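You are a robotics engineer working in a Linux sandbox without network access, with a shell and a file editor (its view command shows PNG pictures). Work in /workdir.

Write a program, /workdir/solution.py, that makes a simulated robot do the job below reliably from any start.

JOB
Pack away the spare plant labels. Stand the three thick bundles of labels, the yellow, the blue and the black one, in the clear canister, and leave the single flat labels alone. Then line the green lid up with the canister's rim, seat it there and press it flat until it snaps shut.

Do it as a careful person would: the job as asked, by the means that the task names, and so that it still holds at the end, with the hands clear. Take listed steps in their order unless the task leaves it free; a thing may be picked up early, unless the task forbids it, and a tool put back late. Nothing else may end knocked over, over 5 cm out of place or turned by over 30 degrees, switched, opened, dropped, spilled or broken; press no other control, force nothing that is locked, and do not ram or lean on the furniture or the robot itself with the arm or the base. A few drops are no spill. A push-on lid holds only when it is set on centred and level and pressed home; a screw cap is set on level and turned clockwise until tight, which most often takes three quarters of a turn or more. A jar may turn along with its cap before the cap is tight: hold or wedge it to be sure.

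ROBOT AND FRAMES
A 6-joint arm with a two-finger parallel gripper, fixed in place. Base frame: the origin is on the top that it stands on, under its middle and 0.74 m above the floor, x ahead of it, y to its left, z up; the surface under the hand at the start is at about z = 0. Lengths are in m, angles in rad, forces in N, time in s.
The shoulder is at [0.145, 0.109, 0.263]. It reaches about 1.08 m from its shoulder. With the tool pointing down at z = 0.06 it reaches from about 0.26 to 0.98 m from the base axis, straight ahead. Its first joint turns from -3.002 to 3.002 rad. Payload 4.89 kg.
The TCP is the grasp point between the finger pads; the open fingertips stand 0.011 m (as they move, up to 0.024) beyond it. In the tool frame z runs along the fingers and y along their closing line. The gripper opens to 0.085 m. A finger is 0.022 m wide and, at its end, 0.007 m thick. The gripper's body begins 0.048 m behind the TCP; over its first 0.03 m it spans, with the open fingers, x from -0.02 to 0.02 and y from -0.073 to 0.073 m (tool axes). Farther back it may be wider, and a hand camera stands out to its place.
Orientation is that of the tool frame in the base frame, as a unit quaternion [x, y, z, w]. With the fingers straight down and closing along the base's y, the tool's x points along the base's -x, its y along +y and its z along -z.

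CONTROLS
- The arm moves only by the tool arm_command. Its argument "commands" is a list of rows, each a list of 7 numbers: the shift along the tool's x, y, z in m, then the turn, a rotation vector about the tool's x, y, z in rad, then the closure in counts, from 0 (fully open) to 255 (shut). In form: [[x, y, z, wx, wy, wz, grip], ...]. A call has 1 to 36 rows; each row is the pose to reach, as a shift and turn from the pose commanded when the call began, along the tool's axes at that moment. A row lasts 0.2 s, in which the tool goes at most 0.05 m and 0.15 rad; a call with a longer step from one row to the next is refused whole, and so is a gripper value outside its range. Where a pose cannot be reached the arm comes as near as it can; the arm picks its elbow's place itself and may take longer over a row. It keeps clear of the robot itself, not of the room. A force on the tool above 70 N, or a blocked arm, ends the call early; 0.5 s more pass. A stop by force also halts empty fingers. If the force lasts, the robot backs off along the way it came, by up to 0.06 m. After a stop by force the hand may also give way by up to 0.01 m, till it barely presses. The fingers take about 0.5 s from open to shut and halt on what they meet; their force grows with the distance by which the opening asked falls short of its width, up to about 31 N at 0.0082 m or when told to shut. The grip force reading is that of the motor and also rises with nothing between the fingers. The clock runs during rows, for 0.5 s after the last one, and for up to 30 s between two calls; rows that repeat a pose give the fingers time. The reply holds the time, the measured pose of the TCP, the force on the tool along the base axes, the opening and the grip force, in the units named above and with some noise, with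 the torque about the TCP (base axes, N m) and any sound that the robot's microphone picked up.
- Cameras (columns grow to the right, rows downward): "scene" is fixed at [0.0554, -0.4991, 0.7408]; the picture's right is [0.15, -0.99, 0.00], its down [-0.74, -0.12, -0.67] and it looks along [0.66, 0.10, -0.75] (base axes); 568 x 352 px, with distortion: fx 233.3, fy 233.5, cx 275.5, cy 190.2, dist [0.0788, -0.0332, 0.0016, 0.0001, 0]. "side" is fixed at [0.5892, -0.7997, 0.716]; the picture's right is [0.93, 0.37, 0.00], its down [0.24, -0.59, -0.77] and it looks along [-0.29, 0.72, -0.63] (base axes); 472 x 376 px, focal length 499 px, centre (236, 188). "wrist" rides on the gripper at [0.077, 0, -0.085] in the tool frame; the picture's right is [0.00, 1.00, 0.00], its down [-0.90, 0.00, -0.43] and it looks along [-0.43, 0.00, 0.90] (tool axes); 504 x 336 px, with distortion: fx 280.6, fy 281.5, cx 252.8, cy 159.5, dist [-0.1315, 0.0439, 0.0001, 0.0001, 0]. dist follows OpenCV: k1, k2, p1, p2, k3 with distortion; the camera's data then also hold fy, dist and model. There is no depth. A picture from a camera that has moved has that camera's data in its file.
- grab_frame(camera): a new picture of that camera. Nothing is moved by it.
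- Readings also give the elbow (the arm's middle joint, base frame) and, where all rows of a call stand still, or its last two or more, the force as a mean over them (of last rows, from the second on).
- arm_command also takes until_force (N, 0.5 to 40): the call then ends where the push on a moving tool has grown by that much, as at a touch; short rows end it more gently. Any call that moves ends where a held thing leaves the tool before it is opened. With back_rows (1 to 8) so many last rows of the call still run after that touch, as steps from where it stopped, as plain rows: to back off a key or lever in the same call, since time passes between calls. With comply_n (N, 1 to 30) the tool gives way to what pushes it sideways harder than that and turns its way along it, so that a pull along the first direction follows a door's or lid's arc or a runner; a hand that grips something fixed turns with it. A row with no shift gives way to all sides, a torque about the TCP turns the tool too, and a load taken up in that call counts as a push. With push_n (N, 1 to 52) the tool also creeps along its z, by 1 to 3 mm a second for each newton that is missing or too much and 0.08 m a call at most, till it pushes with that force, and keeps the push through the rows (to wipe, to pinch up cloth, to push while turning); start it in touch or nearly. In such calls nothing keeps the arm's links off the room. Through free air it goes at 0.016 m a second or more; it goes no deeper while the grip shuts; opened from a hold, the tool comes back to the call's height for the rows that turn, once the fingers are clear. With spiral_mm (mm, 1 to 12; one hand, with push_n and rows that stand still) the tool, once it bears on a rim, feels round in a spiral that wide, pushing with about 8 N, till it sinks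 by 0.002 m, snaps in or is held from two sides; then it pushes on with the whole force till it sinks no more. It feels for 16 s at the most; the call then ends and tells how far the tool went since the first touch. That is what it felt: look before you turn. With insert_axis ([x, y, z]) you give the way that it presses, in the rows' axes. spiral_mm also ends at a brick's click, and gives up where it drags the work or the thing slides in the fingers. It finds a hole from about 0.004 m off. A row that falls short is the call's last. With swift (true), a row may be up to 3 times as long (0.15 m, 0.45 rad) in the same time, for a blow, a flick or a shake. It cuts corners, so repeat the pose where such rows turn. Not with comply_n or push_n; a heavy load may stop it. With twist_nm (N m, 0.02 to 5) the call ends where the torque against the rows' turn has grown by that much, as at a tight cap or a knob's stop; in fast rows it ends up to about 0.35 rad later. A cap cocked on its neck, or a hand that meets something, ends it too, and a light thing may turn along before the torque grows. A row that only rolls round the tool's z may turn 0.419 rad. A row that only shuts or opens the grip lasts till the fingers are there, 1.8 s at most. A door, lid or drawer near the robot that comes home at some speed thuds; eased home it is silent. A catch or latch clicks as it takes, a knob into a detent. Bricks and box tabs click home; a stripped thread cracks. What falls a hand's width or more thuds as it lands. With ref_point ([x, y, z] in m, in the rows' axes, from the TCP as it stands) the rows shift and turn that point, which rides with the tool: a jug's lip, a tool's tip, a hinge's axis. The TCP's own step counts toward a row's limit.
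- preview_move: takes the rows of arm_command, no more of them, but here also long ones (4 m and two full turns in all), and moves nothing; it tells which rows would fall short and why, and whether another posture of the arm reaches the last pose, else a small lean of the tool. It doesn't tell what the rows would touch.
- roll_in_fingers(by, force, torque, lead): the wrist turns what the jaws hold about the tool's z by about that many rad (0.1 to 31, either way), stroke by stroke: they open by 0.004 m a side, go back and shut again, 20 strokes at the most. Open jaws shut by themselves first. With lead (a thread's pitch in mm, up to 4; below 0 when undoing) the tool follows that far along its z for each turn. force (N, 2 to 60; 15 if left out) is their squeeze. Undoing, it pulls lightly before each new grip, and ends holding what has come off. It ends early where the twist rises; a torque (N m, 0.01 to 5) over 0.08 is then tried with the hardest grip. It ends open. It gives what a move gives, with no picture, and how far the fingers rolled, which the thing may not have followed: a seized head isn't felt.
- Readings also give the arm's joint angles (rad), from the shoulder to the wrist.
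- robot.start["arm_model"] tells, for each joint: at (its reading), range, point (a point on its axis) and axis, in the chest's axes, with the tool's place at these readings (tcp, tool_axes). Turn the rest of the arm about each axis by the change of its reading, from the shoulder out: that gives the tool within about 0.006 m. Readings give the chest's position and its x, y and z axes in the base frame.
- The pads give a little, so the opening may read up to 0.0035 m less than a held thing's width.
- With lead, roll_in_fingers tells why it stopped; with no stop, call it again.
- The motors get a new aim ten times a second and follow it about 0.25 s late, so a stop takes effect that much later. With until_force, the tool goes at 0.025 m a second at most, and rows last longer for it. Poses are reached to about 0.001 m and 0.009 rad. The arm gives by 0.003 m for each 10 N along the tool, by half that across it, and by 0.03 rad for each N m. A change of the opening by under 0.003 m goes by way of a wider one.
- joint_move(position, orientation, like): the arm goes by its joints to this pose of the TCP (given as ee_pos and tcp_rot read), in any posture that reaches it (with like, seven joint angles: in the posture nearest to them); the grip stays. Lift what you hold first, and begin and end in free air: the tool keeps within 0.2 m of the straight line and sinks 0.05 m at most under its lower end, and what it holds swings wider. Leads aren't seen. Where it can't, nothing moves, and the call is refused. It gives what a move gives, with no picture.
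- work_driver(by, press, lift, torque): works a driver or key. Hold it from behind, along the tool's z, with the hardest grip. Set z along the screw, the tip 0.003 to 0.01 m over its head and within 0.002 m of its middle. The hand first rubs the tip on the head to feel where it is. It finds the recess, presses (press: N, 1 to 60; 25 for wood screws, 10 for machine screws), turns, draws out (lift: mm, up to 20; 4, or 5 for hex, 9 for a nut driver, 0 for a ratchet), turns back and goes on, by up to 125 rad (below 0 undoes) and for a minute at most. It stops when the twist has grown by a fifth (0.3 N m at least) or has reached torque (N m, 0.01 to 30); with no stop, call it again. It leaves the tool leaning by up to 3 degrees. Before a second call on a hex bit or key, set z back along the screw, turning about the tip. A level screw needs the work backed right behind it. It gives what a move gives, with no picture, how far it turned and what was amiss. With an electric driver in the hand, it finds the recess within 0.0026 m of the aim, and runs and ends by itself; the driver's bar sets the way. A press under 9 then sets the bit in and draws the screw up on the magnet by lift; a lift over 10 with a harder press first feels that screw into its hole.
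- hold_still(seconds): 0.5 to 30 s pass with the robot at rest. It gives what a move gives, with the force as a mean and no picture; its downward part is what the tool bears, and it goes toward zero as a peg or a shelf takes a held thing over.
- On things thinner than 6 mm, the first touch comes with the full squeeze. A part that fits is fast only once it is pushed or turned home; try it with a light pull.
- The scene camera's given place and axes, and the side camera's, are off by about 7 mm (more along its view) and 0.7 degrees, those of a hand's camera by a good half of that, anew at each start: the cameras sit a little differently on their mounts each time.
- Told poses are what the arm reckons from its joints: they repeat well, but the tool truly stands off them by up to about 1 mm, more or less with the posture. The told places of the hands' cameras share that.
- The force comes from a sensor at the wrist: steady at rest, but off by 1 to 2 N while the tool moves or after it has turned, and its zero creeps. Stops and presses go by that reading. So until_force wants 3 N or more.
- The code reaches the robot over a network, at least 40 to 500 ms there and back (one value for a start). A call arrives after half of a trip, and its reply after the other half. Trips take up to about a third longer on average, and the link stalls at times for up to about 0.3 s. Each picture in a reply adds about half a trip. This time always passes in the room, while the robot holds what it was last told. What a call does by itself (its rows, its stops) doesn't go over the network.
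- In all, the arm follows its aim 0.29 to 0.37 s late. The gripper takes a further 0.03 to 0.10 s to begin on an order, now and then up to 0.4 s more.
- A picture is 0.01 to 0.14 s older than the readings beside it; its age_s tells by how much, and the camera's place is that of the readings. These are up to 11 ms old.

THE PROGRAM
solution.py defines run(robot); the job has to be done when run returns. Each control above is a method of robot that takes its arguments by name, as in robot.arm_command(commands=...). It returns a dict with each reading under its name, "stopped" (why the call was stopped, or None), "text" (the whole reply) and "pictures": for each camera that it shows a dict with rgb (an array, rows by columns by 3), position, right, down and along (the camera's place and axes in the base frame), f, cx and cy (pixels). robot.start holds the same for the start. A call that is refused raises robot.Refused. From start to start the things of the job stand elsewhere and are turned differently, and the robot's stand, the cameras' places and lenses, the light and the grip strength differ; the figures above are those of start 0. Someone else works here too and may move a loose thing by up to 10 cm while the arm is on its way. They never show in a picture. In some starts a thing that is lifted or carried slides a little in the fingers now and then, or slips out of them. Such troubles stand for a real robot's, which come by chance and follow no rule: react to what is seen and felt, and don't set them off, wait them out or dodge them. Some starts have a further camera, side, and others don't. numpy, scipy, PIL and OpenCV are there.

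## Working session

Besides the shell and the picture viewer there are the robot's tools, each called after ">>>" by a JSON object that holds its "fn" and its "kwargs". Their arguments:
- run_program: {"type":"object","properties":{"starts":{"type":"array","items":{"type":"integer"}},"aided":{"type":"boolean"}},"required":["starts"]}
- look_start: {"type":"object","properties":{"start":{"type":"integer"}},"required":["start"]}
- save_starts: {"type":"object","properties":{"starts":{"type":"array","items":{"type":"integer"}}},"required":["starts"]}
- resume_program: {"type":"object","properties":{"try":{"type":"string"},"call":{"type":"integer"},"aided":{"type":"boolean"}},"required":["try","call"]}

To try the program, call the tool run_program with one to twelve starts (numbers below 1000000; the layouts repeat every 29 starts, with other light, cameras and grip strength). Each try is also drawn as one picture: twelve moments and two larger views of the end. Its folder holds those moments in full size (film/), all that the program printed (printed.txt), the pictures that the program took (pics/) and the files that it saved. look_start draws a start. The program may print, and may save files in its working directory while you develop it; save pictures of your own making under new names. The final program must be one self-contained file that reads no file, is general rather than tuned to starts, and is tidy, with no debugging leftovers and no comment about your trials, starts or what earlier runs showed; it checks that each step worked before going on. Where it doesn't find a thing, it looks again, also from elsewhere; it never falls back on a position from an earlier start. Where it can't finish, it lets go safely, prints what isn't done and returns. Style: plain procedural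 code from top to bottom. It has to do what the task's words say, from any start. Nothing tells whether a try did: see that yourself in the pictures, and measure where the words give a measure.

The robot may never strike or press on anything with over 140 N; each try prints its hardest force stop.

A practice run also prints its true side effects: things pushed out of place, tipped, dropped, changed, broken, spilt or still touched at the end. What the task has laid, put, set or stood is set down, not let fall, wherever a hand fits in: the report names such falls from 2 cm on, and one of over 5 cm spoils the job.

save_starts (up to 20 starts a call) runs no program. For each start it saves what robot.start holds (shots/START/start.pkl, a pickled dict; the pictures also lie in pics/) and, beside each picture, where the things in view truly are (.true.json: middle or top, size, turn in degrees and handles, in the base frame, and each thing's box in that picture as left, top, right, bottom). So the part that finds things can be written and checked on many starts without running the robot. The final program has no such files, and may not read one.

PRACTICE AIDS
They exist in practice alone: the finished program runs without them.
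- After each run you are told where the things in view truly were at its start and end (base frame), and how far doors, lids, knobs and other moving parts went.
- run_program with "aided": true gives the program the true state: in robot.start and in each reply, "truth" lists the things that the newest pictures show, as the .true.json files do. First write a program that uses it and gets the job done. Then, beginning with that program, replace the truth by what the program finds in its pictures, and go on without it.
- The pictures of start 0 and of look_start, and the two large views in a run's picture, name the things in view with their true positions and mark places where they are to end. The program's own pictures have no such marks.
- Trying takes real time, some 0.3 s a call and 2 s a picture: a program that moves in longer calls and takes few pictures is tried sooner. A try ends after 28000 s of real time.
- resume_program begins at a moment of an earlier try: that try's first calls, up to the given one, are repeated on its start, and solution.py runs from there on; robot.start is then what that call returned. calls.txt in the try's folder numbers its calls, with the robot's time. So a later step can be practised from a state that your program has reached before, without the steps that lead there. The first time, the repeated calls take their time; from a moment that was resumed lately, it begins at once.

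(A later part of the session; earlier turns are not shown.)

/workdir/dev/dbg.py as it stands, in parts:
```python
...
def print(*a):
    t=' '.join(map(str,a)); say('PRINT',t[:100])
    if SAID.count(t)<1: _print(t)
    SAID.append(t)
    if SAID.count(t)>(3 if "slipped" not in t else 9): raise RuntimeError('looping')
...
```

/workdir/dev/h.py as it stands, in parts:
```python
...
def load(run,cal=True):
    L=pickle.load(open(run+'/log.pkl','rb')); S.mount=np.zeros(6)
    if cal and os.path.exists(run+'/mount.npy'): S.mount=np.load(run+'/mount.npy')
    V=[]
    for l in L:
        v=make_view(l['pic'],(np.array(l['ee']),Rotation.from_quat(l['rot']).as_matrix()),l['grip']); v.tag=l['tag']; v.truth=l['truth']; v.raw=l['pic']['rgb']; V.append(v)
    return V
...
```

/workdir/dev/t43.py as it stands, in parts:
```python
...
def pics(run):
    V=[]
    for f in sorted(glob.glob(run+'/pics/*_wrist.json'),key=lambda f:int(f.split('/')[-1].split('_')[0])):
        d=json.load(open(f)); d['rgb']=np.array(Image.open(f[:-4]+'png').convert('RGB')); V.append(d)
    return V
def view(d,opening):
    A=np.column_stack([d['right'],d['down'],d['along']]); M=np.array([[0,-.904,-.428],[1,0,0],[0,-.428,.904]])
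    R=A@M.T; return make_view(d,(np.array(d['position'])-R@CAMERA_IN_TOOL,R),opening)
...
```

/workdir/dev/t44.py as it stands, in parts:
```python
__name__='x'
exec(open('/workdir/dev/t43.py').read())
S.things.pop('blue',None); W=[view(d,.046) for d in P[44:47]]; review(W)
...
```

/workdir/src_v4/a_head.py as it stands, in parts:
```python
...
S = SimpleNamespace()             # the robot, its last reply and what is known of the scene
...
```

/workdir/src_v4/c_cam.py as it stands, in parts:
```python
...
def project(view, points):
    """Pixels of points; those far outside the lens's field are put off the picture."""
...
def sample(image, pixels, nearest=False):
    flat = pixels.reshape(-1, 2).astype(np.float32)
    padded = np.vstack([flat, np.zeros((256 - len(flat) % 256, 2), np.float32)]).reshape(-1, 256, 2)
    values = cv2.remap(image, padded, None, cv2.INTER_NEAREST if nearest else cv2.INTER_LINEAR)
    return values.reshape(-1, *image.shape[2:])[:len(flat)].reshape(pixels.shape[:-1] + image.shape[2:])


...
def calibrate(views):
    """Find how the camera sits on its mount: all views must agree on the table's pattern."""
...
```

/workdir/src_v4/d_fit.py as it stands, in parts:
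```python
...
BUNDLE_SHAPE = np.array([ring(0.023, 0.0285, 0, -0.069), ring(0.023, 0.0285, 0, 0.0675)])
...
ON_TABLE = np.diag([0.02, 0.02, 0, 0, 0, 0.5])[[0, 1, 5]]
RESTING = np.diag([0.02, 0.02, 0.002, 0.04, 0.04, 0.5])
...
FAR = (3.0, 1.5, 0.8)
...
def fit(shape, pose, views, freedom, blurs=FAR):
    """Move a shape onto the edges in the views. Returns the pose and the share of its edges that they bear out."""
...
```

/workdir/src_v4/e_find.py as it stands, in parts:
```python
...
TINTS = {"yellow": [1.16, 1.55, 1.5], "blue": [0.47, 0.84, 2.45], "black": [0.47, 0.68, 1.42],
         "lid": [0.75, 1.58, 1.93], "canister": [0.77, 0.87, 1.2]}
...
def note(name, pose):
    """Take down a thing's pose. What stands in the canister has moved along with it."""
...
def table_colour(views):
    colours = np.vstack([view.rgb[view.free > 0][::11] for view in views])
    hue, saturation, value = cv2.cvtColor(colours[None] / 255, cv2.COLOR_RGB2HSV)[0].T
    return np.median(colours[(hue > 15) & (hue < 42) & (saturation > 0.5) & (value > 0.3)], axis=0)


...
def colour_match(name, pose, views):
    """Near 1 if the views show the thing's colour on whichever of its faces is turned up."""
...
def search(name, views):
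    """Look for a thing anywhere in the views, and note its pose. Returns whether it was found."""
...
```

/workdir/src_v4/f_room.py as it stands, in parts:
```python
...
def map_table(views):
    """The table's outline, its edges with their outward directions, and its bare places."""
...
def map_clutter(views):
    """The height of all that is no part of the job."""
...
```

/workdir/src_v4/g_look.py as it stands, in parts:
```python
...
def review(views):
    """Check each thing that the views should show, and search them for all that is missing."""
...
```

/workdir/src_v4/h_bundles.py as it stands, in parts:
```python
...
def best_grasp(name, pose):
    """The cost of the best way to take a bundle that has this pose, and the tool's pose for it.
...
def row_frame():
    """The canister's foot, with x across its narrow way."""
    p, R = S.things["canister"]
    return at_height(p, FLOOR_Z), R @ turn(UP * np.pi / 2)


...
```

```bash
cd /workdir && python3 - <<'E'
import json,glob
run='runs/091_start1035'
C=[l.split() for l in open(run+'/calls.txt') if l[0].isdigit()]
g=[(int(c[0]),float(c[1])) for c in C if 'grab' in c[3]]
F=sorted(glob.glob(run+'/pics/*_wrist.json'),key=lambda f:int(f.split('/')[-1].split('_')[0]))[1:]
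print(' '.join('%d/p%s/c%d:%.2f,%.2f,%.2f'%(k+1,f.split('/')[-1].split('_')[0],g[k][0],*json.load(open(f))['position']) for k,f in enumerate(F) if 30<k<112 and json.load(open(f))['position'][2]<0.49))
E
```

```text
33/p172/c144:0.38,-0.04,0.36 34/p176/c147:0.38,-0.04,0.28 35/p182/c152:0.42,-0.48,0.46 36/p190/c159:0.41,-0.48,0.38 37/p196/c165:0.32,-0.10,0.36 38/p200/c168:0.32,-0.10,0.28 56/p270/c233:0.35,-0.18,0.25 60/p291/c253:0.25,-0.18,0.27 61/p300/c261:0.35,-0.18,0.25 62/p303/c264:0.29,-0.18,0.18 66/p324/c284:0.39,-0.18,0.25 70/p346/c304:0.39,-0.18,0.25 71/p353/c311:0.21,-0.23,0.36 72/p356/c314:0.20,-0.23,0.28 73/p361/c319:0.23,-0.60,0.46 74/p369/c326:0.23,-0.60,0.38 78/p389/c345:0.35,-0.18,0.25 82/p410/c365:0.35,-0.18,0.25 83/p413/c368:0.29,-0.18,0.18 87/p440/c393:0.50,-0.26,0.36 88/p443/c396:0.50,-0.26,0.27 89/p448/c401:0.28,-0.57,0.46 90/p455/c407:0.28,-0.57,0.46 91/p461/c413:0.29,-0.57,0.46 92/p467/c419:0.28,-0.57,0.46 96/p498/c448:0.54,-0.39,0.36 97/p501/c451:0.54,-0.39,0.28 98/p506/c456:0.39,-0.50,0.46 99/p513/c463:0.39,-0.50,0.38 100/p521/c470:0.62,-0.11,0.27 101/p532/c481:0.30,0.23,0.28 102/p540/c488:0.57,0.38,0.01 103/p550/c498:0.44,-0.39,0.29 104/p553/c501:0.44,-0.39,0.24 105/p565/c512:0.54,-0.51,0.46 106/p569/c516:0.21,-0.35,0.47 107/p573/c520:0.20,-0.71,0.46 108/p579/c526:0.34,-0.46,0.45 109/p592/c538:0.53,-0.51,0.46 110/p596/c542:0.21,-0.35,0.46 111/p600/c546:0.20,-0.71,0.46 112/p606/c552:0.30,-0.47,0.45
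```

```bash
cd /workdir && python3 - <<'E'
import cv2,numpy as np
ims=[]
for n in (270,291,300,303,324,410,413,443,448):
    im=cv2.imread('runs/091_start1035/pics/%03d_wrist.png'%n)[0:300,50:460].copy(); cv2.putText(im,str(n),(5,22),0,0.8,(255,255,255),2); ims.append(im)
cv2.imwrite('out/a.png',np.vstack([np.hstack(ims[i:i+3]) for i in (0,3,6)]))
E
sed -n '253,270p' runs/091_start1035/calls.txt | cut -c1-60 | tr '\n' ';'
```

```text
253 424.2 s grab_frame;254 426.2 s arm_command;255 428.1 s arm_command;256 431.1 s arm_command;257 432.9 s arm_command;258 434.4 s joint_move;259 437.6 s arm_command;260 438.6 s arm_command;261 438.8 s grab_frame;262 441.1 s arm_command;263 442.1 s arm_command;264 442.4 s grab_frame;265 444.1 s arm_command;266 447.6 s arm_command;267 449.9 s joint_move;268 452.2 s joint_move;269 453.3 s arm_command;270 453.4 s grab_frame;
```

View /workdir/out/a.png

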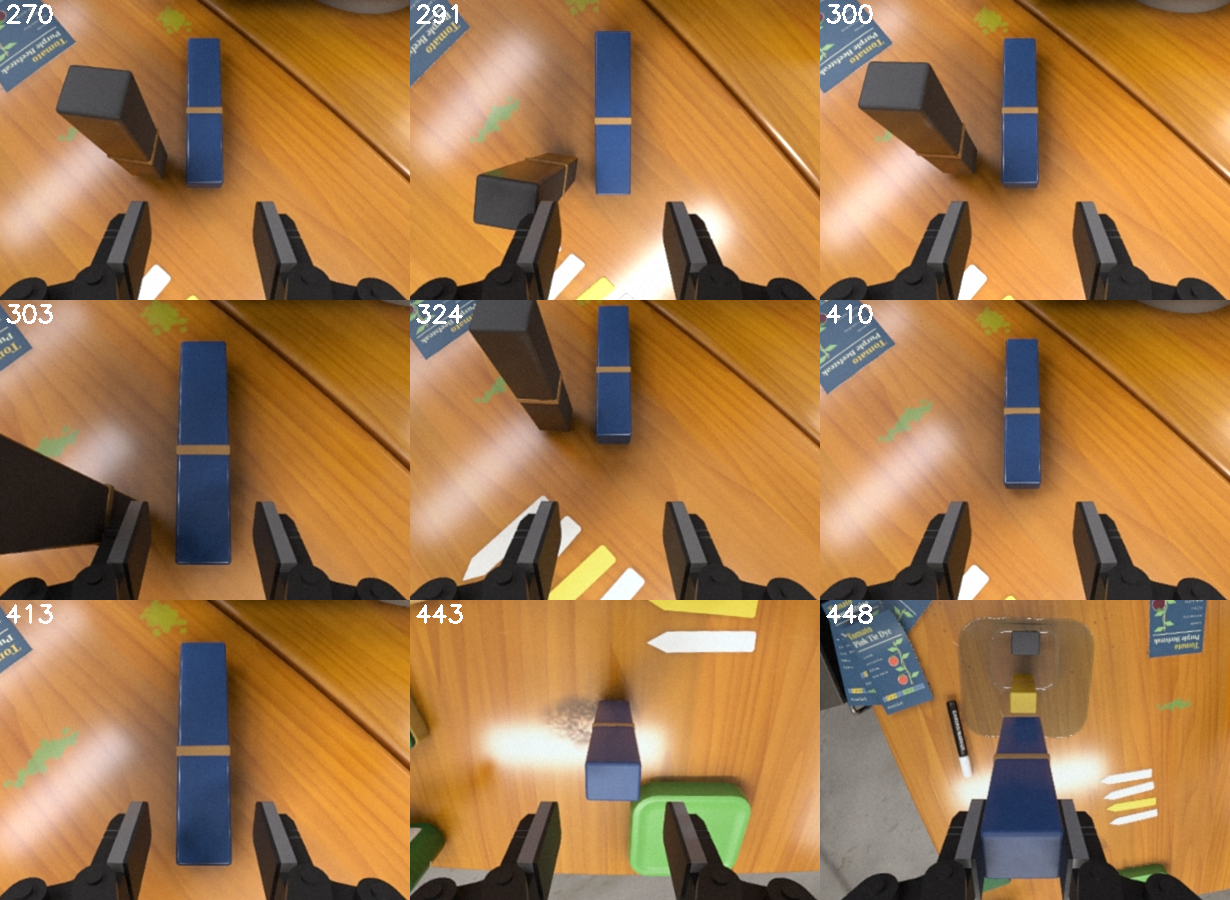

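```bash
cd /workdir && cat > dev/t47.py <<'E'
src=open('/workdir/dev/t43.py').read(); exec(src[:src.index("P=pics(")])
P=pics('/workdir/runs/091_start1035'); S.things={}; S.held=None
V=[view(d,.085) for d in P[1:18]]
S.wood=table_colour(V[:14]); calibrate(V[:14]); calibrate(V); map_table(V); review(V); map_clutter(V); S.first_views,S.first=V,dict(S.things)
print(S.wood, S.wood*TINTS['blue'])
def sh(t,p): print(t,np.round(p[0],4),'up',np.round(p[1][2],2),end=' ')
for ks,cs in (((42,56),(56,)),((57,60),(60,61,62)),((63,66),(66,)),((67,70),(70,)),((75,78),(78,)),((79,82),(82,83))):
    W=[view(d,.046) for d in P[ks[0]:ks[1]]]; S.things.pop('blue',None)
    if not search('blue',W): print('none'); continue
    p0=S.things['blue']; sh('found',p0); print('cost %.1f'%best_grasp('blue',p0)[0])
    for c in cs:
        v=view(P[c],.046); p,s=fit(BUNDLE_SHAPE,p0,[v],ON_TABLE,(5.,*FAR)); p2,s2=fit(BUNDLE_SHAPE,p0,[v],RESTING,(5.,*FAR))
        print('   ',c,'support %.2f resting %.2f'%(s,s2),'colour %.2f'%colour_match('blue',p,[v]),np.round(sample(v.rgb,project(v,p[0][None]+[0.03,0,0.012]))[0]),np.round(1000*(p[0]-p0[0])),np.round(1000*(p2[0]-p0[0])))
note('yellow',(np.array([.351,-.527,.073]),row_frame()[1])); note('black',(np.array([.297,-.56,.073]),row_frame()[1]))
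for k in (75,79,84):
    W=[view(d,.046) for d in P[k:k+3]]; review(W); print(k,list(S.things))
E
python3 dev/t47.py
```

```text
[203.57275 137.53265  65.39914] [ 95.67919434 115.5274292  160.22789154]
found [ 0.2379 -0.182   0.012 ] up [-1.    0.01  0.  ] cost 19.3
    56 support 0.75 resting 0.77 colour 0.47 [ 48.  72. 114.] [-1.  1.  0.] [-0.  1.  1.]
found [ 0.2379 -0.1815  0.0121] up [-1.   -0.01 -0.  ] cost 19.3
    60 support 0.77 resting 0.78 colour 0.80 [ 64.  95. 152.] [-1.  0.  0.] [-1.  0. -0.]
    61 support 0.73 resting 0.75 colour 0.61 [ 54.  80. 126.] [-1.  0.  0.] [-0.  0.  2.]
    62 support 0.74 resting 0.78 colour 0.30 [38. 54. 85.] [-1.  0.  0.] [-1.  0.  1.]
found [ 0.2379 -0.1817  0.0118] up [-1.   -0.01 -0.  ] cost 19.3
    66 support 0.72 resting 0.75 colour 0.40 [ 47.  69. 110.] [-1.  0.  0.] [-0.  0.  2.]
found [ 0.2379 -0.1815  0.0121] up [-1.   -0.01 -0.  ] cost 19.3
    70 support 0.73 resting 0.75 colour 0.42 [ 46.  69. 109.] [-1.  0.  0.] [0. 0. 2.]
found [ 0.2376 -0.1814  0.0117] up [-1.   -0.01 -0.  ] cost 19.2
    78 support 0.73 resting 0.74 colour 0.50 [ 52.  74. 118.] [-0.  0.  0.] [-0.  0.  1.]
found [ 0.2379 -0.1815  0.0118] up [-1.   -0.01 -0.  ] cost 19.2
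    82 support 0.72 resting 0.78 colour 0.55 [ 51.  75. 121.] [-1.  1.  0.] [-0.  1.  2.]
    83 support 0.72 resting 0.78 colour 0.52 [ 47.  66. 102.] [-1.  0.  0.] [-1.  0.  1.]
75 ['lid', 'canister', 'yellow', 'blue', 'black']
79 ['lid', 'canister', 'yellow', 'blue', 'black']
84 ['canister', 'black', 'lid', 'blue']
```

```bash
cd /workdir && md5sum solution.py clean_v4.py && wc -l src/*.py && cat src/a_head.py src/b_arm.py
```

```text
1dea3d6f09f0012e304e1fe171cdda56  solution.py
1dea3d6f09f0012e304e1fe171cdda56  clean_v4.py
  117 src/a_head.py
  206 src/b_arm.py
  140 src/c_cam.py
  115 src/d_fit.py
  166 src/e_find.py
   98 src/f_room.py
   94 src/g_look.py
  161 src/h_bundles.py
  318 src/i_lid.py
   58 src/j_run.py
 1473 total
"""Stand three bundles of plant labels in a clear canister, then seat its lid and snap it shut.

A pose is a pair: a place and a matrix whose columns are the axes, both in the base frame.
"""
from collections import Counter
from itertools import product
from types import SimpleNamespace

import cv2
import numpy as np
from scipy import ndimage
from scipy.optimize import least_squares
from scipy.spatial.transform import Rotation

UP = np.array([0.0, 0.0, 1.0])
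BUNDLES = ("yellow", "blue", "black")
BUNDLE = np.array([0.025, 0.031, 0.138])
CANISTER = np.array([0.124, 0.112, 0.184])
LID = np.array([0.133, 0.121, 0.027])
SIZES = {"canister": CANISTER, "lid": LID, **dict.fromkeys(BUNDLES, BUNDLE)}

FULL_OPENING = 0.0851
TIP = 0.0222                      # fingertips beyond the TCP at an opening near 0.03 m
FINGER, PAD = 0.022, 0.0375       # a finger's width and its pad's length
CAMERA_IN_TOOL = np.array([0.077, 0.0, -0.085])
TRAVEL_Z = 0.38                   # TCP heights at which the hand and its load clear everything
LEVEL_TRAVEL_Z = 0.33

CELL = 0.004                      # the maps of the table
GRID_LOW, GRID_HIGH = (-0.3, -1.0), (1.05, 0.9)

S = SimpleNamespace()             # the robot, its last reply and what is known of the scene


class Trouble(Exception):
    """A step did not work."""


def title(name):
    return f"the {name} bundle" if name in BUNDLES else f"the {name}"


# ---------------------------------------------------------------- geometry

def first(option):
    return option[0]


def second(option):
    return option[1]


def wrap(angle):
    return (angle + np.pi) % (2 * np.pi) - np.pi


def heading(angle):
    return np.array([np.cos(angle), np.sin(angle), 0.0])


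def bearing(vector):
    return np.arctan2(vector[1], vector[0])


def unit(vector):
    return vector / (np.linalg.norm(vector) + 1e-12)


def turn(vector):
    return cv2.Rodrigues(np.asarray(vector, float))[0]


def turn_vector(R):
    return Rotation.from_matrix(R).as_rotvec()


def turn_onto(a, b):
    """The shortest turn that brings direction a onto b."""
    return turn(unit(np.cross(a, b)) * np.arccos(np.clip(a @ b, -1, 1)))


def at_height(point, z):
    return np.array([point[0], point[1], z])


def shifted(pose, offset):
    """The pose moved along its own axes."""
    return pose[0] + pose[1] @ offset, pose[1]


def within(frame, pose):
    return frame[1].T @ (pose[0] - frame[0]), frame[1].T @ pose[1]


def out_of(frame, pose):
    return frame[0] + frame[1] @ pose[0], frame[1] @ pose[1]


def holding(pose, hold):
    """The tool's pose in which a thing that lies so in the hand has this pose."""
    R = pose[1] @ hold[1].T
    return pose[0] - R @ hold[0], R


def placed(points, pose):
    return points.reshape(-1, 3) @ pose[1].T + pose[0]


def box_corners(low, high):
    return np.array([[x, y, z] for x in (low[0], high[0]) for y in (low[1], high[1]) for z in (low[2], high[2])])


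def pointing_down(yaw):
    """Fingers down; the camera looks along yaw and the jaws close across it."""
    return np.column_stack([-heading(yaw), heading(yaw + np.pi / 2), -UP])


# ---------------------------------------------------------------- arm

JOINTS = [0, 1, 3, 4, 5, 6]       # the readings that belong to real joints
POST = np.array([-0.14, -0.14])   # the post on the robot's stand
POST_ANGLE = -1.9                 # the first joint's angle at which the forearm nears it
WRIST = 0.242                     # the last two joints' axes cross this far behind the TCP


def load_arm_model(start):
    model, chest = start["arm_model"], np.array(start["chest position"])
    axes = np.array(model["axis"])[JOINTS]
    S.arm = SimpleNamespace(
        zero=np.array(model["at"])[JOINTS], limits=np.array(model["range"])[JOINTS],
        points=np.array(model["point"])[JOINTS] + chest,
        axes=axes / np.linalg.norm(axes, axis=1, keepdims=True),
        tcp=np.array(model["tcp"]) + chest,
        tool=Rotation.from_matrix(np.array(model["tool_axes"]).T).as_matrix())
    S.arm.limits[0, 0] = POST_ANGLE


def forward(q):
    """Tool place and axes, and each joint's point and axis, at joint angles q."""
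    R, shift, points, axes = np.eye(3), np.zeros(3), [], []
    for point, axis, angle in zip(S.arm.points, S.arm.axes, q - S.arm.zero):
        points.append(R @ point + shift)
        axes.append(R @ axis)
        Q = turn(axis * angle)
        shift, R = shift + R @ (point - Q @ point), R @ Q
    return R @ S.arm.tcp + shift, R @ S.arm.tool, np.array(points), np.array(axes)


def inverse(p, R, seed):
    """Joint angles near seed that reach the pose, or None."""
    q = np.array(seed, float)
    for _ in range(40):
        place, tool, points, axes = forward(q)
        error = np.r_[p - place, 0.3 * turn_vector(R @ tool.T)]
        if np.linalg.norm(error) < 2e-4:
            middle = S.arm.limits.mean(1)
            q = wrap(q - middle) + middle
            inside = (q > S.arm.limits[:, 0] + 0.04) & (q < S.arm.limits[:, 1] - 0.04)
            return q if inside.all() else None
        J = np.vstack([np.cross(axes, place - points).T, 0.3 * axes.T])
        step = np.linalg.solve(J.T @ J + 1e-5 * np.eye(6), J.T @ error)
        q += step / max(1.0, np.abs(step).max() / 0.5)
    return None


def is_level(R):
    return abs(R[2, 1]) > 0.7


def posture(p, R):
    """Joint angles for a pose, with the hand hanging from the wrist or held out level, or None."""
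    base = bearing(p - WRIST * R[:, 2]) - 0.25
    if is_level(R):
        return inverse(p, R, [base, 1.0, 1.2, 0.63, wrap(bearing(R[:, 2]) - base - np.pi / 2), -R[2, 1] * np.pi / 2])
    return inverse(p, R, [base, 0.2, 1.5, 1.3, np.pi / 2, wrap(base - bearing(R[:, 1]) + np.pi / 2)])


def over(p, R):
    """The pose raised to the height for travel."""
    return at_height(p, max(p[2], LEVEL_TRAVEL_Z if is_level(R) else TRAVEL_Z)), R


def strain(qs):
    """0 if the arm runs through the postures with ease; more near its limits; infinite beyond them.

    Among the limits are the post, the base, and a wrist folded so far that the hand meets the forearm."""
    if any(q is None for q in qs) or np.abs(np.diff(qs, axis=0)).max(initial=0) > 2.5:
        return np.inf
    for p, _, points, axes in map(forward, qs):
        housing = points[2] + np.outer([0, 0.05, 0.1], axes[2])
        if np.hypot(*p[:2]) < 0.22 or np.linalg.norm(housing[:, :2] - POST, axis=1).min() < 0.12:
            return np.inf
    base, _, elbow, slope, wrist, _ = np.transpose(qs)
    folded = np.abs(wrist) - np.where(wrist > 0, np.minimum(2.13 + 0.73 * slope, 2.62), 2.62)
    excess = [POST_ANGLE + 0.2 - base, elbow - 2.45, 0.8 - elbow, 0.45 - np.abs(wrist), folded + 0.15]
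    return 8 * np.max(excess, initial=0) if folded.max() < 0 else np.inf


def arm_spine(q):
    """Points along the middle of the forearm and the wrist."""
    p, R, (_, _, elbow, near, far, _), _ = forward(q)
    centre = p - WRIST * R[:, 2]
    links = [np.linspace(1.2 * a - 0.2 * b, b, 4) for a, b in ((near, far), (far, centre))]
    return np.vstack([np.linspace(elbow, near, 10), *links, centre - 0.02 * R[:, 2]])


def joints():
    return np.array(S.reply["joint angles"])[JOINTS]


def tool_pose():
    return np.array(S.reply["ee_pos"], float), Rotation.from_quat(S.reply["tcp_rot"]).as_matrix()


def command(control, **arguments):
    """Call one of the robot's moves. Returns why it stopped early, or None."""
    try:
        S.reply = control(**arguments)
    except S.robot.Refused as refusal:
        raise Trouble(f"a move was refused: {refusal}")
    S.snapped |= "snap" in str(S.reply.get("heard"))
    if S.held and ("left the tool" in (S.reply["stopped"] or "") or S.reply["grip_width"] < 0.01):
        name, S.held = S.held, None
        S.last[name] = tool_pose()
        raise Trouble(f"{title(name)} slipped out")
    return S.reply["stopped"]


def dwell(rows, **options):
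    """Stay at the commanded pose for so many rows."""
    command(S.robot.arm_command, commands=[[0.0] * 6 + [S.grip]] * rows, **options)


def follow(poses, **options):
    """Run through the poses, one a row. Returns why the move stopped early, or None."""
    poses = list(poses) + [poses[-1]]
    for k in range(0, len(poses), 36):
        here, part = tool_pose(), poses[k:k + 36]
        rows = [[*map(float, p), *map(float, turn_vector(R)), S.grip] for p, R in (within(here, pose) for pose in part)]
        stopped = command(S.robot.arm_command, commands=rows, **options)
        if stopped:
            return stopped
        p, R = within(tool_pose(), part[-1])
        if np.linalg.norm(p) > 0.012 or np.linalg.norm(turn_vector(R)) > 0.06:
            raise Trouble("the arm fell short of a pose")
    return None


def path(poses, step):
    """Short steps from where the tool is through the poses."""
    steps, (p0, R0) = [], tool_pose()
    for p1, R1 in poses:
        w = turn_vector(R0.T @ R1)
        n = int(max(np.linalg.norm(p1 - p0) / step, np.linalg.norm(w) / min(0.1, 7 * step))) + 1
        steps += [(p0 + (p1 - p0) * k / n, R0 @ turn(w * k / n)) for k in range(1, n + 1)]
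        p0, R0 = p1, R1
    return steps


def move(*poses, step=0.025, **options):
    """Go through the poses in straight lines. Returns whether a touch that was asked for ended the move."""
    stopped = follow(path(poses, step), **options)
    if stopped and "left the tool" in stopped:    # not a held thing, but one that the fingers only touched
        stopped = follow(path(poses[-1:], step), **options)
    if stopped and "until_force" not in options:
        raise Trouble(stopped)
    return bool(stopped)


def waypoints(p, R, stride):
    """Postures, a stride apart, from over the tool's pose to over this one."""
    start, goal = inverse(*over(*tool_pose()), joints()), posture(*over(p, R))
    if goal is None:
        raise Trouble("a pose is out of reach")
    start = joints() if start is None else start
    return np.linspace(start, goal, int((np.abs(goal - start) * [1, 1, 1, 1, 1, 0.5]).max() / stride) + 2)


def rise():
    """Go up to the height for travel, and further out as well where the robot's body would be in the way."""
    (p, R), z = over(*tool_pose()), tool_pose()[0][2]
    if np.hypot(*p[:2]) < 0.45 and strain([inverse(p, R, joints())]) == np.inf:
        move((at_height(p, max(z, 0.25)), R), (p + 0.08 * heading(bearing(p)), R))
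    elif p[2] > z + 0.01:
        move((p, R))


def travel(p, R):
    """Cross the table by the joints, above everything on it, then come down on the pose."""
    rise()
    *between, goal = waypoints(p, R, 0.9)[1:]
    legs = [(q, over(*forward(q)[:2])) for q in between if strain([q]) < 1.2] + [(goal, over(p, R))]
    for q, (place, axes) in legs:
        stopped = command(S.robot.joint_move, position=place.tolist(), like=np.insert(q, 2, 0).tolist(),
                          orientation=Rotation.from_matrix(axes).as_quat().tolist())
        if stopped:
            raise Trouble(stopped)
    if p[2] < tool_pose()[0][2] - 0.005:
        move((p, R))


def set_grip(opening):
    """Open the jaws to this width, or shut them with 0. Returns the width reached."""
    S.grip = int(round(255 * (1 - opening / FULL_OPENING)))
    dwell(4)
    return S.reply["grip_width"]


def take(name, narrowest, widest):
    """Shut the jaws on a thing, and note how it lies in the hand."""
    pose = S.things.pop(name)
    if not narrowest < set_grip(0) < widest:
        set_grip(0.045)
        raise Trouble("the jaws did not close on the right thing")
    S.held, S.hold = name, within(tool_pose(), pose)


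def release(opening):
    name, S.held = S.held, None
    note(name, out_of(tool_pose(), S.hold))
    set_grip(opening)
```

```bash
cd /workdir && cat src/e_find.py src/f_room.py src/g_look.py
```

```text
# ---------------------------------------------------------------- finding things

# Colours as multiples of the table's: of faces turned up, and of the bundles' sides.
TINTS = {"yellow": [1.16, 1.55, 1.5], "blue": [0.47, 0.84, 2.45], "black": [0.47, 0.68, 1.42],
         "lid": [0.75, 1.58, 1.93], "canister": [0.77, 0.87, 1.2]}
SIDE_TINTS = {"yellow": [0.78, 0.86, 0.56], "blue": [0.47, 0.58, 1.15], "black": [0.44, 0.45, 0.62]}

# How sure a fit has to be to find a thing anew, and to confirm it where it is expected.
SURE = {"canister": (0.52, 0.42), "lid": (0.64, 0.62), **dict.fromkeys(BUNDLES, (0.62, 0.55))}


def gaps(points, name, pose=None):
    """How far the points are from a thing, taken as a box with round upright corners."""
    (p, R), size = pose or S.things[name], SIZES[name]
    corner = 0.2 * size[:2].min()
    beyond = np.abs((points - p) @ R) - size / 2 + [corner, corner, 0]
    return np.maximum(np.linalg.norm(np.maximum(beyond[..., :2], 0), axis=-1) - corner, beyond[..., 2])


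def in_canister(name, pose=None):
    pose = pose or S.things.get(name)
    return name in BUNDLES and pose and "canister" in S.last and gaps(pose[0], "canister", S.last["canister"]) < 0


def note(name, pose):
    """Take down a thing's pose. What stands in the canister has moved along with it."""
    if name == "canister" and name in S.last:
        if pose[1][:, 0] @ S.last[name][1][:, 0] < 0:
            pose = pose[0], pose[1] * [-1, -1, 1]
        for other in filter(in_canister, BUNDLES):
            note(other, out_of(pose, within(S.last[name], S.things[other])))
    S.things[name] = S.last[name] = pose


def table_colour(views):
    colours = np.vstack([view.rgb[view.free > 0][::11] for view in views])
    hue, saturation, value = cv2.cvtColor(colours[None] / 255, cv2.COLOR_RGB2HSV)[0].T
    return np.median(colours[(hue > 15) & (hue < 42) & (saturation > 0.5) & (value > 0.3)], axis=0)


def likeness(colours, tint, shade=0.3, cast=0.14):
    gap = np.log((colours + 8) / (np.minimum(S.wood * np.float32(tint), 255) + 8))
    light = gap.mean(-1)
    return np.exp(-0.5 * ((light / shade) ** 2 + ((gap - light[..., None]) ** 2).sum(-1) / cast ** 2))


def plane_map(views, grid, measure):
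    """The mean, over the views, of a measure of what they show at the grid's points."""
    total, count = 0.0, 1.0
    for view in views:
        pixels = project(view, grid)
        seen = visible(view, pixels)
        total, count = total + measure(sample(view.rgb, pixels)) * seen, count + seen
    return total / count


def patch(length, width, yaw=0.0):
    """A filter, in grid cells, that averages over a turned rectangle."""
    cells = plane_grid(CELL, 0, (-0.096, -0.096), (0.098, 0.098)) @ turn(UP * yaw)
    inside = (np.abs(cells[..., 0]) < length / 2) & (np.abs(cells[..., 1]) < width / 2)
    return inside / inside.sum()


def peaks(scores, grid, count):
    """The best places in a stack of score maps, each with the index of its map."""
    best = np.max(scores, axis=0)
    i, j = np.nonzero((best == ndimage.maximum_filter(best, 15)) & (best > 0))
    return [(grid[i[k], j[k]], np.argmax([score[i[k], j[k]] for score in scores]))
            for k in np.argsort(-best[i, j])[:count]]


def colour_match(name, pose, views):
    """Near 1 if the views show the thing's colour on whichever of its faces is turned up."""
    k = np.argmax(np.abs(pose[1][2]))
    points = box_corners(-0.25 * SIZES[name], 0.25 * SIZES[name])
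    points[:, k] = np.sign(pose[1][2, k]) * (SIZES[name][k] / 2 - 0.001)
    found = []
    for view in views:
        pixels = project(view, placed(points, pose))
        found += list(likeness(sample(view.rgb, pixels)[visible(view, pixels)], TINTS[name], 0.4, 0.2))
    match = min(1.0, 2 * sum(found) / (len(found) + 1))
    return 0.75 + 0.25 * match if name == "canister" else match


def rate(name, pose, freedom, views, blurs=FAR, lenience=1.0):
    """Fit a guess at a thing's pose. Returns the pose and how sure it is.

    Of a bundle in the canister only the top can be relied on to show."""
    edges, blurs = (list(map(without_shade, views)), NEAR[:3]) if name == "lid" else (views, blurs)
    pose, support = fit(BUNDLE_TOP if in_canister(name, pose) else SHAPES[name], pose, edges, freedom, blurs)
    return pose, support * min(1.0, lenience * colour_match(name, pose, views))


def canister_guesses(views):
    """Poses whose outline fits, round each place where the table shows through a tint."""
    grid = plane_grid(CELL, 0.7 * CANISTER[2])
    tint = plane_map(views, grid, lambda colours: likeness(colours, TINTS["canister"], 0.3, 0.1))
    return [(pose, ON_TABLE) for p, _ in peaks([cv2.filter2D(tint, -1, patch(0.1, 0.1)) * S.table], grid, 3)
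            for pose in scan(CANISTER_SHAPE, at_height(p, CANISTER[2] / 2), views, 0.1)]


def lid_guesses(views):
    """Poses at the greenest place on the table, and at the height of the canister's rim."""
    guesses = []
    for z, freedom in ((LID[2] / 2, ON_TABLE), (CANISTER[2], RESTING)):
        grid = plane_grid(CELL, z + LID[2] / 2)
        green = plane_map(views, grid, lambda colours: likeness(colours, TINTS["lid"]))
        guesses += [(pose, freedom) for p, _ in peaks([cv2.filter2D(green, -1, patch(0.12, 0.12))], grid, 1)
                    for pose in scan(LID_SHAPE, at_height(p, z), views, 0.03)]
    return guesses


def bundle_guesses(name, views):
    """Poses at small patches of its colour as high as a standing bundle, and at strips on the table."""
    def shows(tint, z, *tolerances):
        return plane_map(views, plane_grid(CELL, z), lambda colours: likeness(colours, tint, *tolerances))

    grid, yaws = plane_grid(CELL), np.arange(0, np.pi, np.pi / 16)
    tops = cv2.filter2D(shows(TINTS[name], BUNDLE[2]), -1, patch(0.02, 0.02) - patch(0.06, 0.06))
    tops *= 0.2 + shows(SIDE_TINTS[name], 0.6 * BUNDLE[2], 0.4, 0.25)
    guesses = [((at_height(p, BUNDLE[2] / 2), turn(UP * yaw)), ON_TABLE)
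               for p, _ in peaks([tops], grid, 4) for yaw in yaws[::4]]
    low = shows(TINTS[name], BUNDLE[0])
    strips = [cv2.filter2D(low, -1, patch(0.13, 0.022, yaw) - patch(0.18, 0.06, yaw)) for yaw in yaws]
    for p, k in peaks(strips, grid, 4):
        for down in (0, 1):
            R = turn(UP * yaws[k]) @ turn([0, np.pi / 2, 0]) @ turn(UP * down * np.pi / 2)
            guesses.append(((at_height(p, BUNDLE[down] / 2), R), RESTING))
    return guesses


def could_be(point, views):
    """Whether a place is on the table, off the robot's stand and shown by more than one view."""
    shown = sum(visible(view, project(view, point[None]))[0] for view in views)
    return shown > 1 and np.hypot(*point[:2]) > 0.2 and map_value(S.table, point[None])[0] > 0


def is_lookalike(name, pose, sure):
    """Whether the first views showed the same there, while the thing itself was elsewhere."""
    if name not in S.first or np.linalg.norm(pose[0] - S.first[name][0]) < 0.03:
        return False
    return rate(name, pose, 0.1 * ON_TABLE, S.first_views)[1] > sure - 0.2


def search(name, views):
    """Look for a thing anywhere in the views, and note its pose. Returns whether it was found."""
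    if name in BUNDLES:
        guesses = bundle_guesses(name, views)
    else:
        guesses = lid_guesses(views) if name == "lid" else canister_guesses(views)
    rated = [rate(name, pose, freedom, views) for pose, freedom in guesses if could_be(pose[0], views)]
    for pose, sure in sorted(rated, key=second, reverse=True):
        if sure > SURE[name][0] and not is_lookalike(name, pose, sure):
            note(name, pose)
            return True
    return False


def confirm(name, views, freedom=ON_TABLE):
    """Refine a thing's pose with new views, or forget it if it isn't there. Returns whether it is."""
    pose, sure = rate(name, S.things.pop(name), freedom, views, (5.0, *FAR), 1.5 if name in BUNDLES else 1.0)
    if sure > SURE[name][1]:
        note(name, pose)
    return name in S.things


# ---------------------------------------------------------------- the table and the room on it

def surfaces(colours):
    """Which colours are those of wood, of the grey floor, and of dark or blue things that lie low."""
    red, green, blue = np.moveaxis(colours / S.wood * [1.0, 0.67, 0.32], -1, 0)
    warmth, hue = (red - blue) / (red + 0.02), (green - blue) / np.maximum(red - blue, 0.01)
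    glare = (colours[..., 0] > 248) & (colours[..., 2] < 235)
    wood = (warmth > 0.25) & (hue > 0.25) & (hue < 0.7) & (red > 0.55) | glare
    floor = (np.abs(warmth - 0.05) < 0.2) & (np.abs(green - red) < 0.12) & (red > 0.4) & (red < 1.0)
    dark = (np.maximum(red, green) < 0.43) & (green < 1.3 * red + 0.03)
    return wood, floor, dark | (blue > 1.3 * red) & (blue > green)


def map_value(image, points):
    """What a map of the table holds under the points."""
    return sample(image.astype(np.float32), (points[..., 1::-1] - GRID_LOW[::-1]) / CELL, nearest=True)


def carve_heights(views):
    """How high things may stand: up to where the views show the table or the floor through a place."""
    heights, solid = 0.0, True
    for z in np.arange(0.015, 0.26, 0.025):
        grid, seen, through = plane_grid(2 * CELL, z), 0, 0
        for view in views:
            pixels, place = project(view, grid), camera(view)[0]
            wood, floor, low = surfaces(sample(view.rgb, pixels))
            floor &= map_value(S.table, place + (grid - place) * place[2] / (place[2] - z)) == 0
            shown = visible(view, pixels)
            seen, through = seen + shown, through + (shown & (wood | floor | low & (z > 0.07)))
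        solid = ndimage.binary_dilation(solid & (seen > 0)) & (through < 0.3 * seen - 0.3)
        heights = np.maximum(heights, solid * (z + 0.015))
    return np.kron(ndimage.grey_opening(heights, 2), np.ones((2, 2)))[:S.table.shape[0], :S.table.shape[1]]


def map_table(views):
    """The table's outline, its edges with their outward directions, and its bare places."""
    grid = plane_grid(CELL)
    wood = plane_map(views, grid, lambda colours: surfaces(colours)[0])
    outline = cv2.convexHull(np.argwhere(ndimage.binary_opening(wood > 0.5, iterations=5)).astype(np.int32))
    S.table = cv2.fillConvexPoly(np.zeros(wood.shape, np.uint8), outline[..., ::-1].copy(), 1)
    corners = [grid[i, j] for i, j in cv2.approxPolyDP(outline, 2.5, True)[:, 0]]
    S.edges = [(a, np.cross(unit(b - a), UP)) for a, b in zip(corners, np.roll(corners, -1, 0))
               if np.linalg.norm(b - a) > 0.3]
    S.bare = wood > 0.4


def map_clutter(views):
    """The height of all that is no part of the job."""
    grid, known = plane_grid(CELL), np.zeros(S.table.shape, bool)
    for name, (p, _) in S.things.items():
        known |= gaps(grid + p[2] * UP, name) < 0.012
    S.bare |= known
    heights = carve_heights(views) * ~known * (np.linalg.norm(grid, axis=-1) > 0.22)
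    tall = ndimage.binary_opening(heights > 0.095, np.ones((5, 5)))
    S.heights = np.where(ndimage.binary_dilation(tall, np.ones((15, 15))), 0.25, np.minimum(heights, 0.07))
    S.wide_heights = ndimage.maximum_filter(np.where(S.table, S.heights, -0.5), 15)


def hand_cloud(opening, load=()):
    """Points all over the hand and its load, in the tool frame."""
    return np.vstack([(part[:, None] * share + part * (1 - share)).reshape(-1, 3)
                      for part in [*hand_parts(opening), *load] for share in (0.2, 0.4)])


def effort(poses, opening, ignore=(), load=()):
    """0 if the arm takes up these poses with ease and, with hand and load, is clear of everything.

    Some 8 or more if it would hit something; infinite if it cannot get there."""
    qs = [posture(*pose) for pose in poses]
    cost = strain(qs)
    if cost == np.inf:
        return cost
    cloud = hand_cloud(opening, load)
    hand, arm = np.vstack([placed(cloud, pose) for pose in poses]), np.vstack([arm_spine(q) for q in qs])
    depth = (map_value(S.heights, hand) - hand[:, 2]) * map_value(S.table, hand)
    cost += min(6.0, 100 * np.mean(depth > 0)) + 60 * np.clip(depth.max(), 0, 0.05)
    clearances = [(arm[:, 2] - 0.045 - map_value(S.wide_heights, arm)).min(),
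                  0.008 + hand[map_value(S.table, hand) > 0, 2].min(initial=1.0)]
    clearances += [gaps(hand, name).min() for name in S.things if name not in ignore]
    clearances += [gaps(arm, name).min() - 0.05 for name in S.things]
    return cost + 1000 * max(0.0, 0.008 - min(clearances))


def free_spots(near):
    """Bare places near a point, well within the table and the arm's reach.

    They are away from the job's things, and farther still from where a missing one was last seen."""
    grid = plane_grid(CELL)
    room = ndimage.distance_transform_edt(S.bare & (S.heights < 0.02)) * CELL
    allowed = (ndimage.distance_transform_edt(S.table) * CELL > 0.1) & (room > 0.03)
    allowed &= np.abs(np.linalg.norm(grid, axis=-1) - 0.56) < 0.2
    for name, pose in S.last.items():
        if name != S.held:
            allowed &= gaps(grid + pose[0][2] * UP, name, pose) > (0.085 if name in S.things else 0.15)
    score = 2 + 4 * np.minimum(room, 0.07) - np.linalg.norm(grid - at_height(near, 0), axis=-1)
    return [p for p, _ in peaks([score * allowed], grid, 5)]


# ---------------------------------------------------------------- looking about

def look_past_load():
    view = look()
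    return without(view, placed(1.15 * SHAPES[S.held], out_of(view.tool, S.hold))) if S.held else view


def eye_pose(eye, yaw):
    R = pointing_down(yaw)
    return eye - R @ CAMERA_IN_TOOL, R


def look_from(pose):
    travel(*pose)
    return look_past_load()


def survey():
    """Views of the whole table, from two sweeps round the base."""
    sweeps = [(np.linspace(-1.6, 0.85, 7), np.pi / 2), (np.linspace(1.55, -1.3, 7), -np.pi / 2)]
    return [look_from(eye_pose(0.55 * heading(angle) + 0.6 * UP, angle + across))
            for angles, across in sweeps for angle in angles]


def look_round(point, height=0.5, distance=0.15):
    """Views of a point from three sides, or as near to them as the arm gets."""
    views = []
    for side in bearing(point) + np.array([-2.0, 0.0, 2.0]):
        for yaw, nearest in product(side + np.array([0.0, 0.5, -0.5, 1.0, -1.0]), (0.36, 0.44)):
            eye = point - distance * heading(yaw)
            pose = eye_pose(np.clip(np.hypot(*eye[:2]), nearest, 0.74) * heading(bearing(eye)) + height * UP, yaw)
            if strain([posture(*over(*pose))]) < np.inf:
                views.append(look_from(pose))
                break
    return views


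def is_covered():
    return "lid" in S.things and S.things["lid"][0][2] > CANISTER[2] / 2


def review(views):
    """Check each thing that the views should show, and search them for all that is missing."""
    for name in ("lid", "canister", *BUNDLES):
        if name != "lid" and is_covered():
            break
        if name in S.things and could_be(S.things[name][0], views):
            confirm(name, views)
        if name not in S.things and name != S.held:
            search(name, views)


def locate(name):
    """A thing's pose. If it isn't known, look round its last place, then, empty-handed, over the whole table."""
    if name not in S.things and name in S.last:
        review(look_round(S.last[name][0], distance=0.08 if S.held else 0.15))
    if name not in S.things:
        put_down()
        review(survey())
    if name not in S.things:
        raise Trouble(f"{title(name)} is not to be seen")
    return S.things[name]


def take_stock():
    """Survey the table, find out how the camera sits, and find the things of the job. Returns True."""
    views = survey()
    S.wood = table_colour(views)
    calibrate(views)
    map_table(views)
    for name in ("canister", "lid"):
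        search(name, views)
    middle = (locate("canister")[0] + locate("lid")[0]) / 2
    views += look_round(middle, 0.385, 0.115)
    calibrate(views)
    map_table(views)
    review(views)
    map_clutter(views)
    S.first_views, S.first = views, dict(S.things)
    return True


def measure_hold(view):
    """Find how the held lid lies in the hand: it may have slid, swung round between the pads, or drooped."""
    pad, (middle, axes) = np.array([0.0, 0.0, TIP - PAD / 2]), S.hold
    freedom = np.diag([0.004, 0.002, 0.004, 0.05, 0.1, 0.05]) @ np.kron(np.eye(2), view.tool[1].T)
    turns = [turn(swing * axes[:, 2]) @ turn(droop * unit(np.cross(axes[:, 2], middle - pad)))
             for swing in np.arange(-0.3, 0.31, 0.1) for droop in (0, 0.15)]
    guesses = [out_of(view.tool, (pad + Q @ (middle - pad), Q @ axes)) for Q in turns]
    pose, support = best_fit(LID_SHAPE, guesses, [view], freedom)
    if support > 0.5:
        S.hold = within(view.tool, pose)
```

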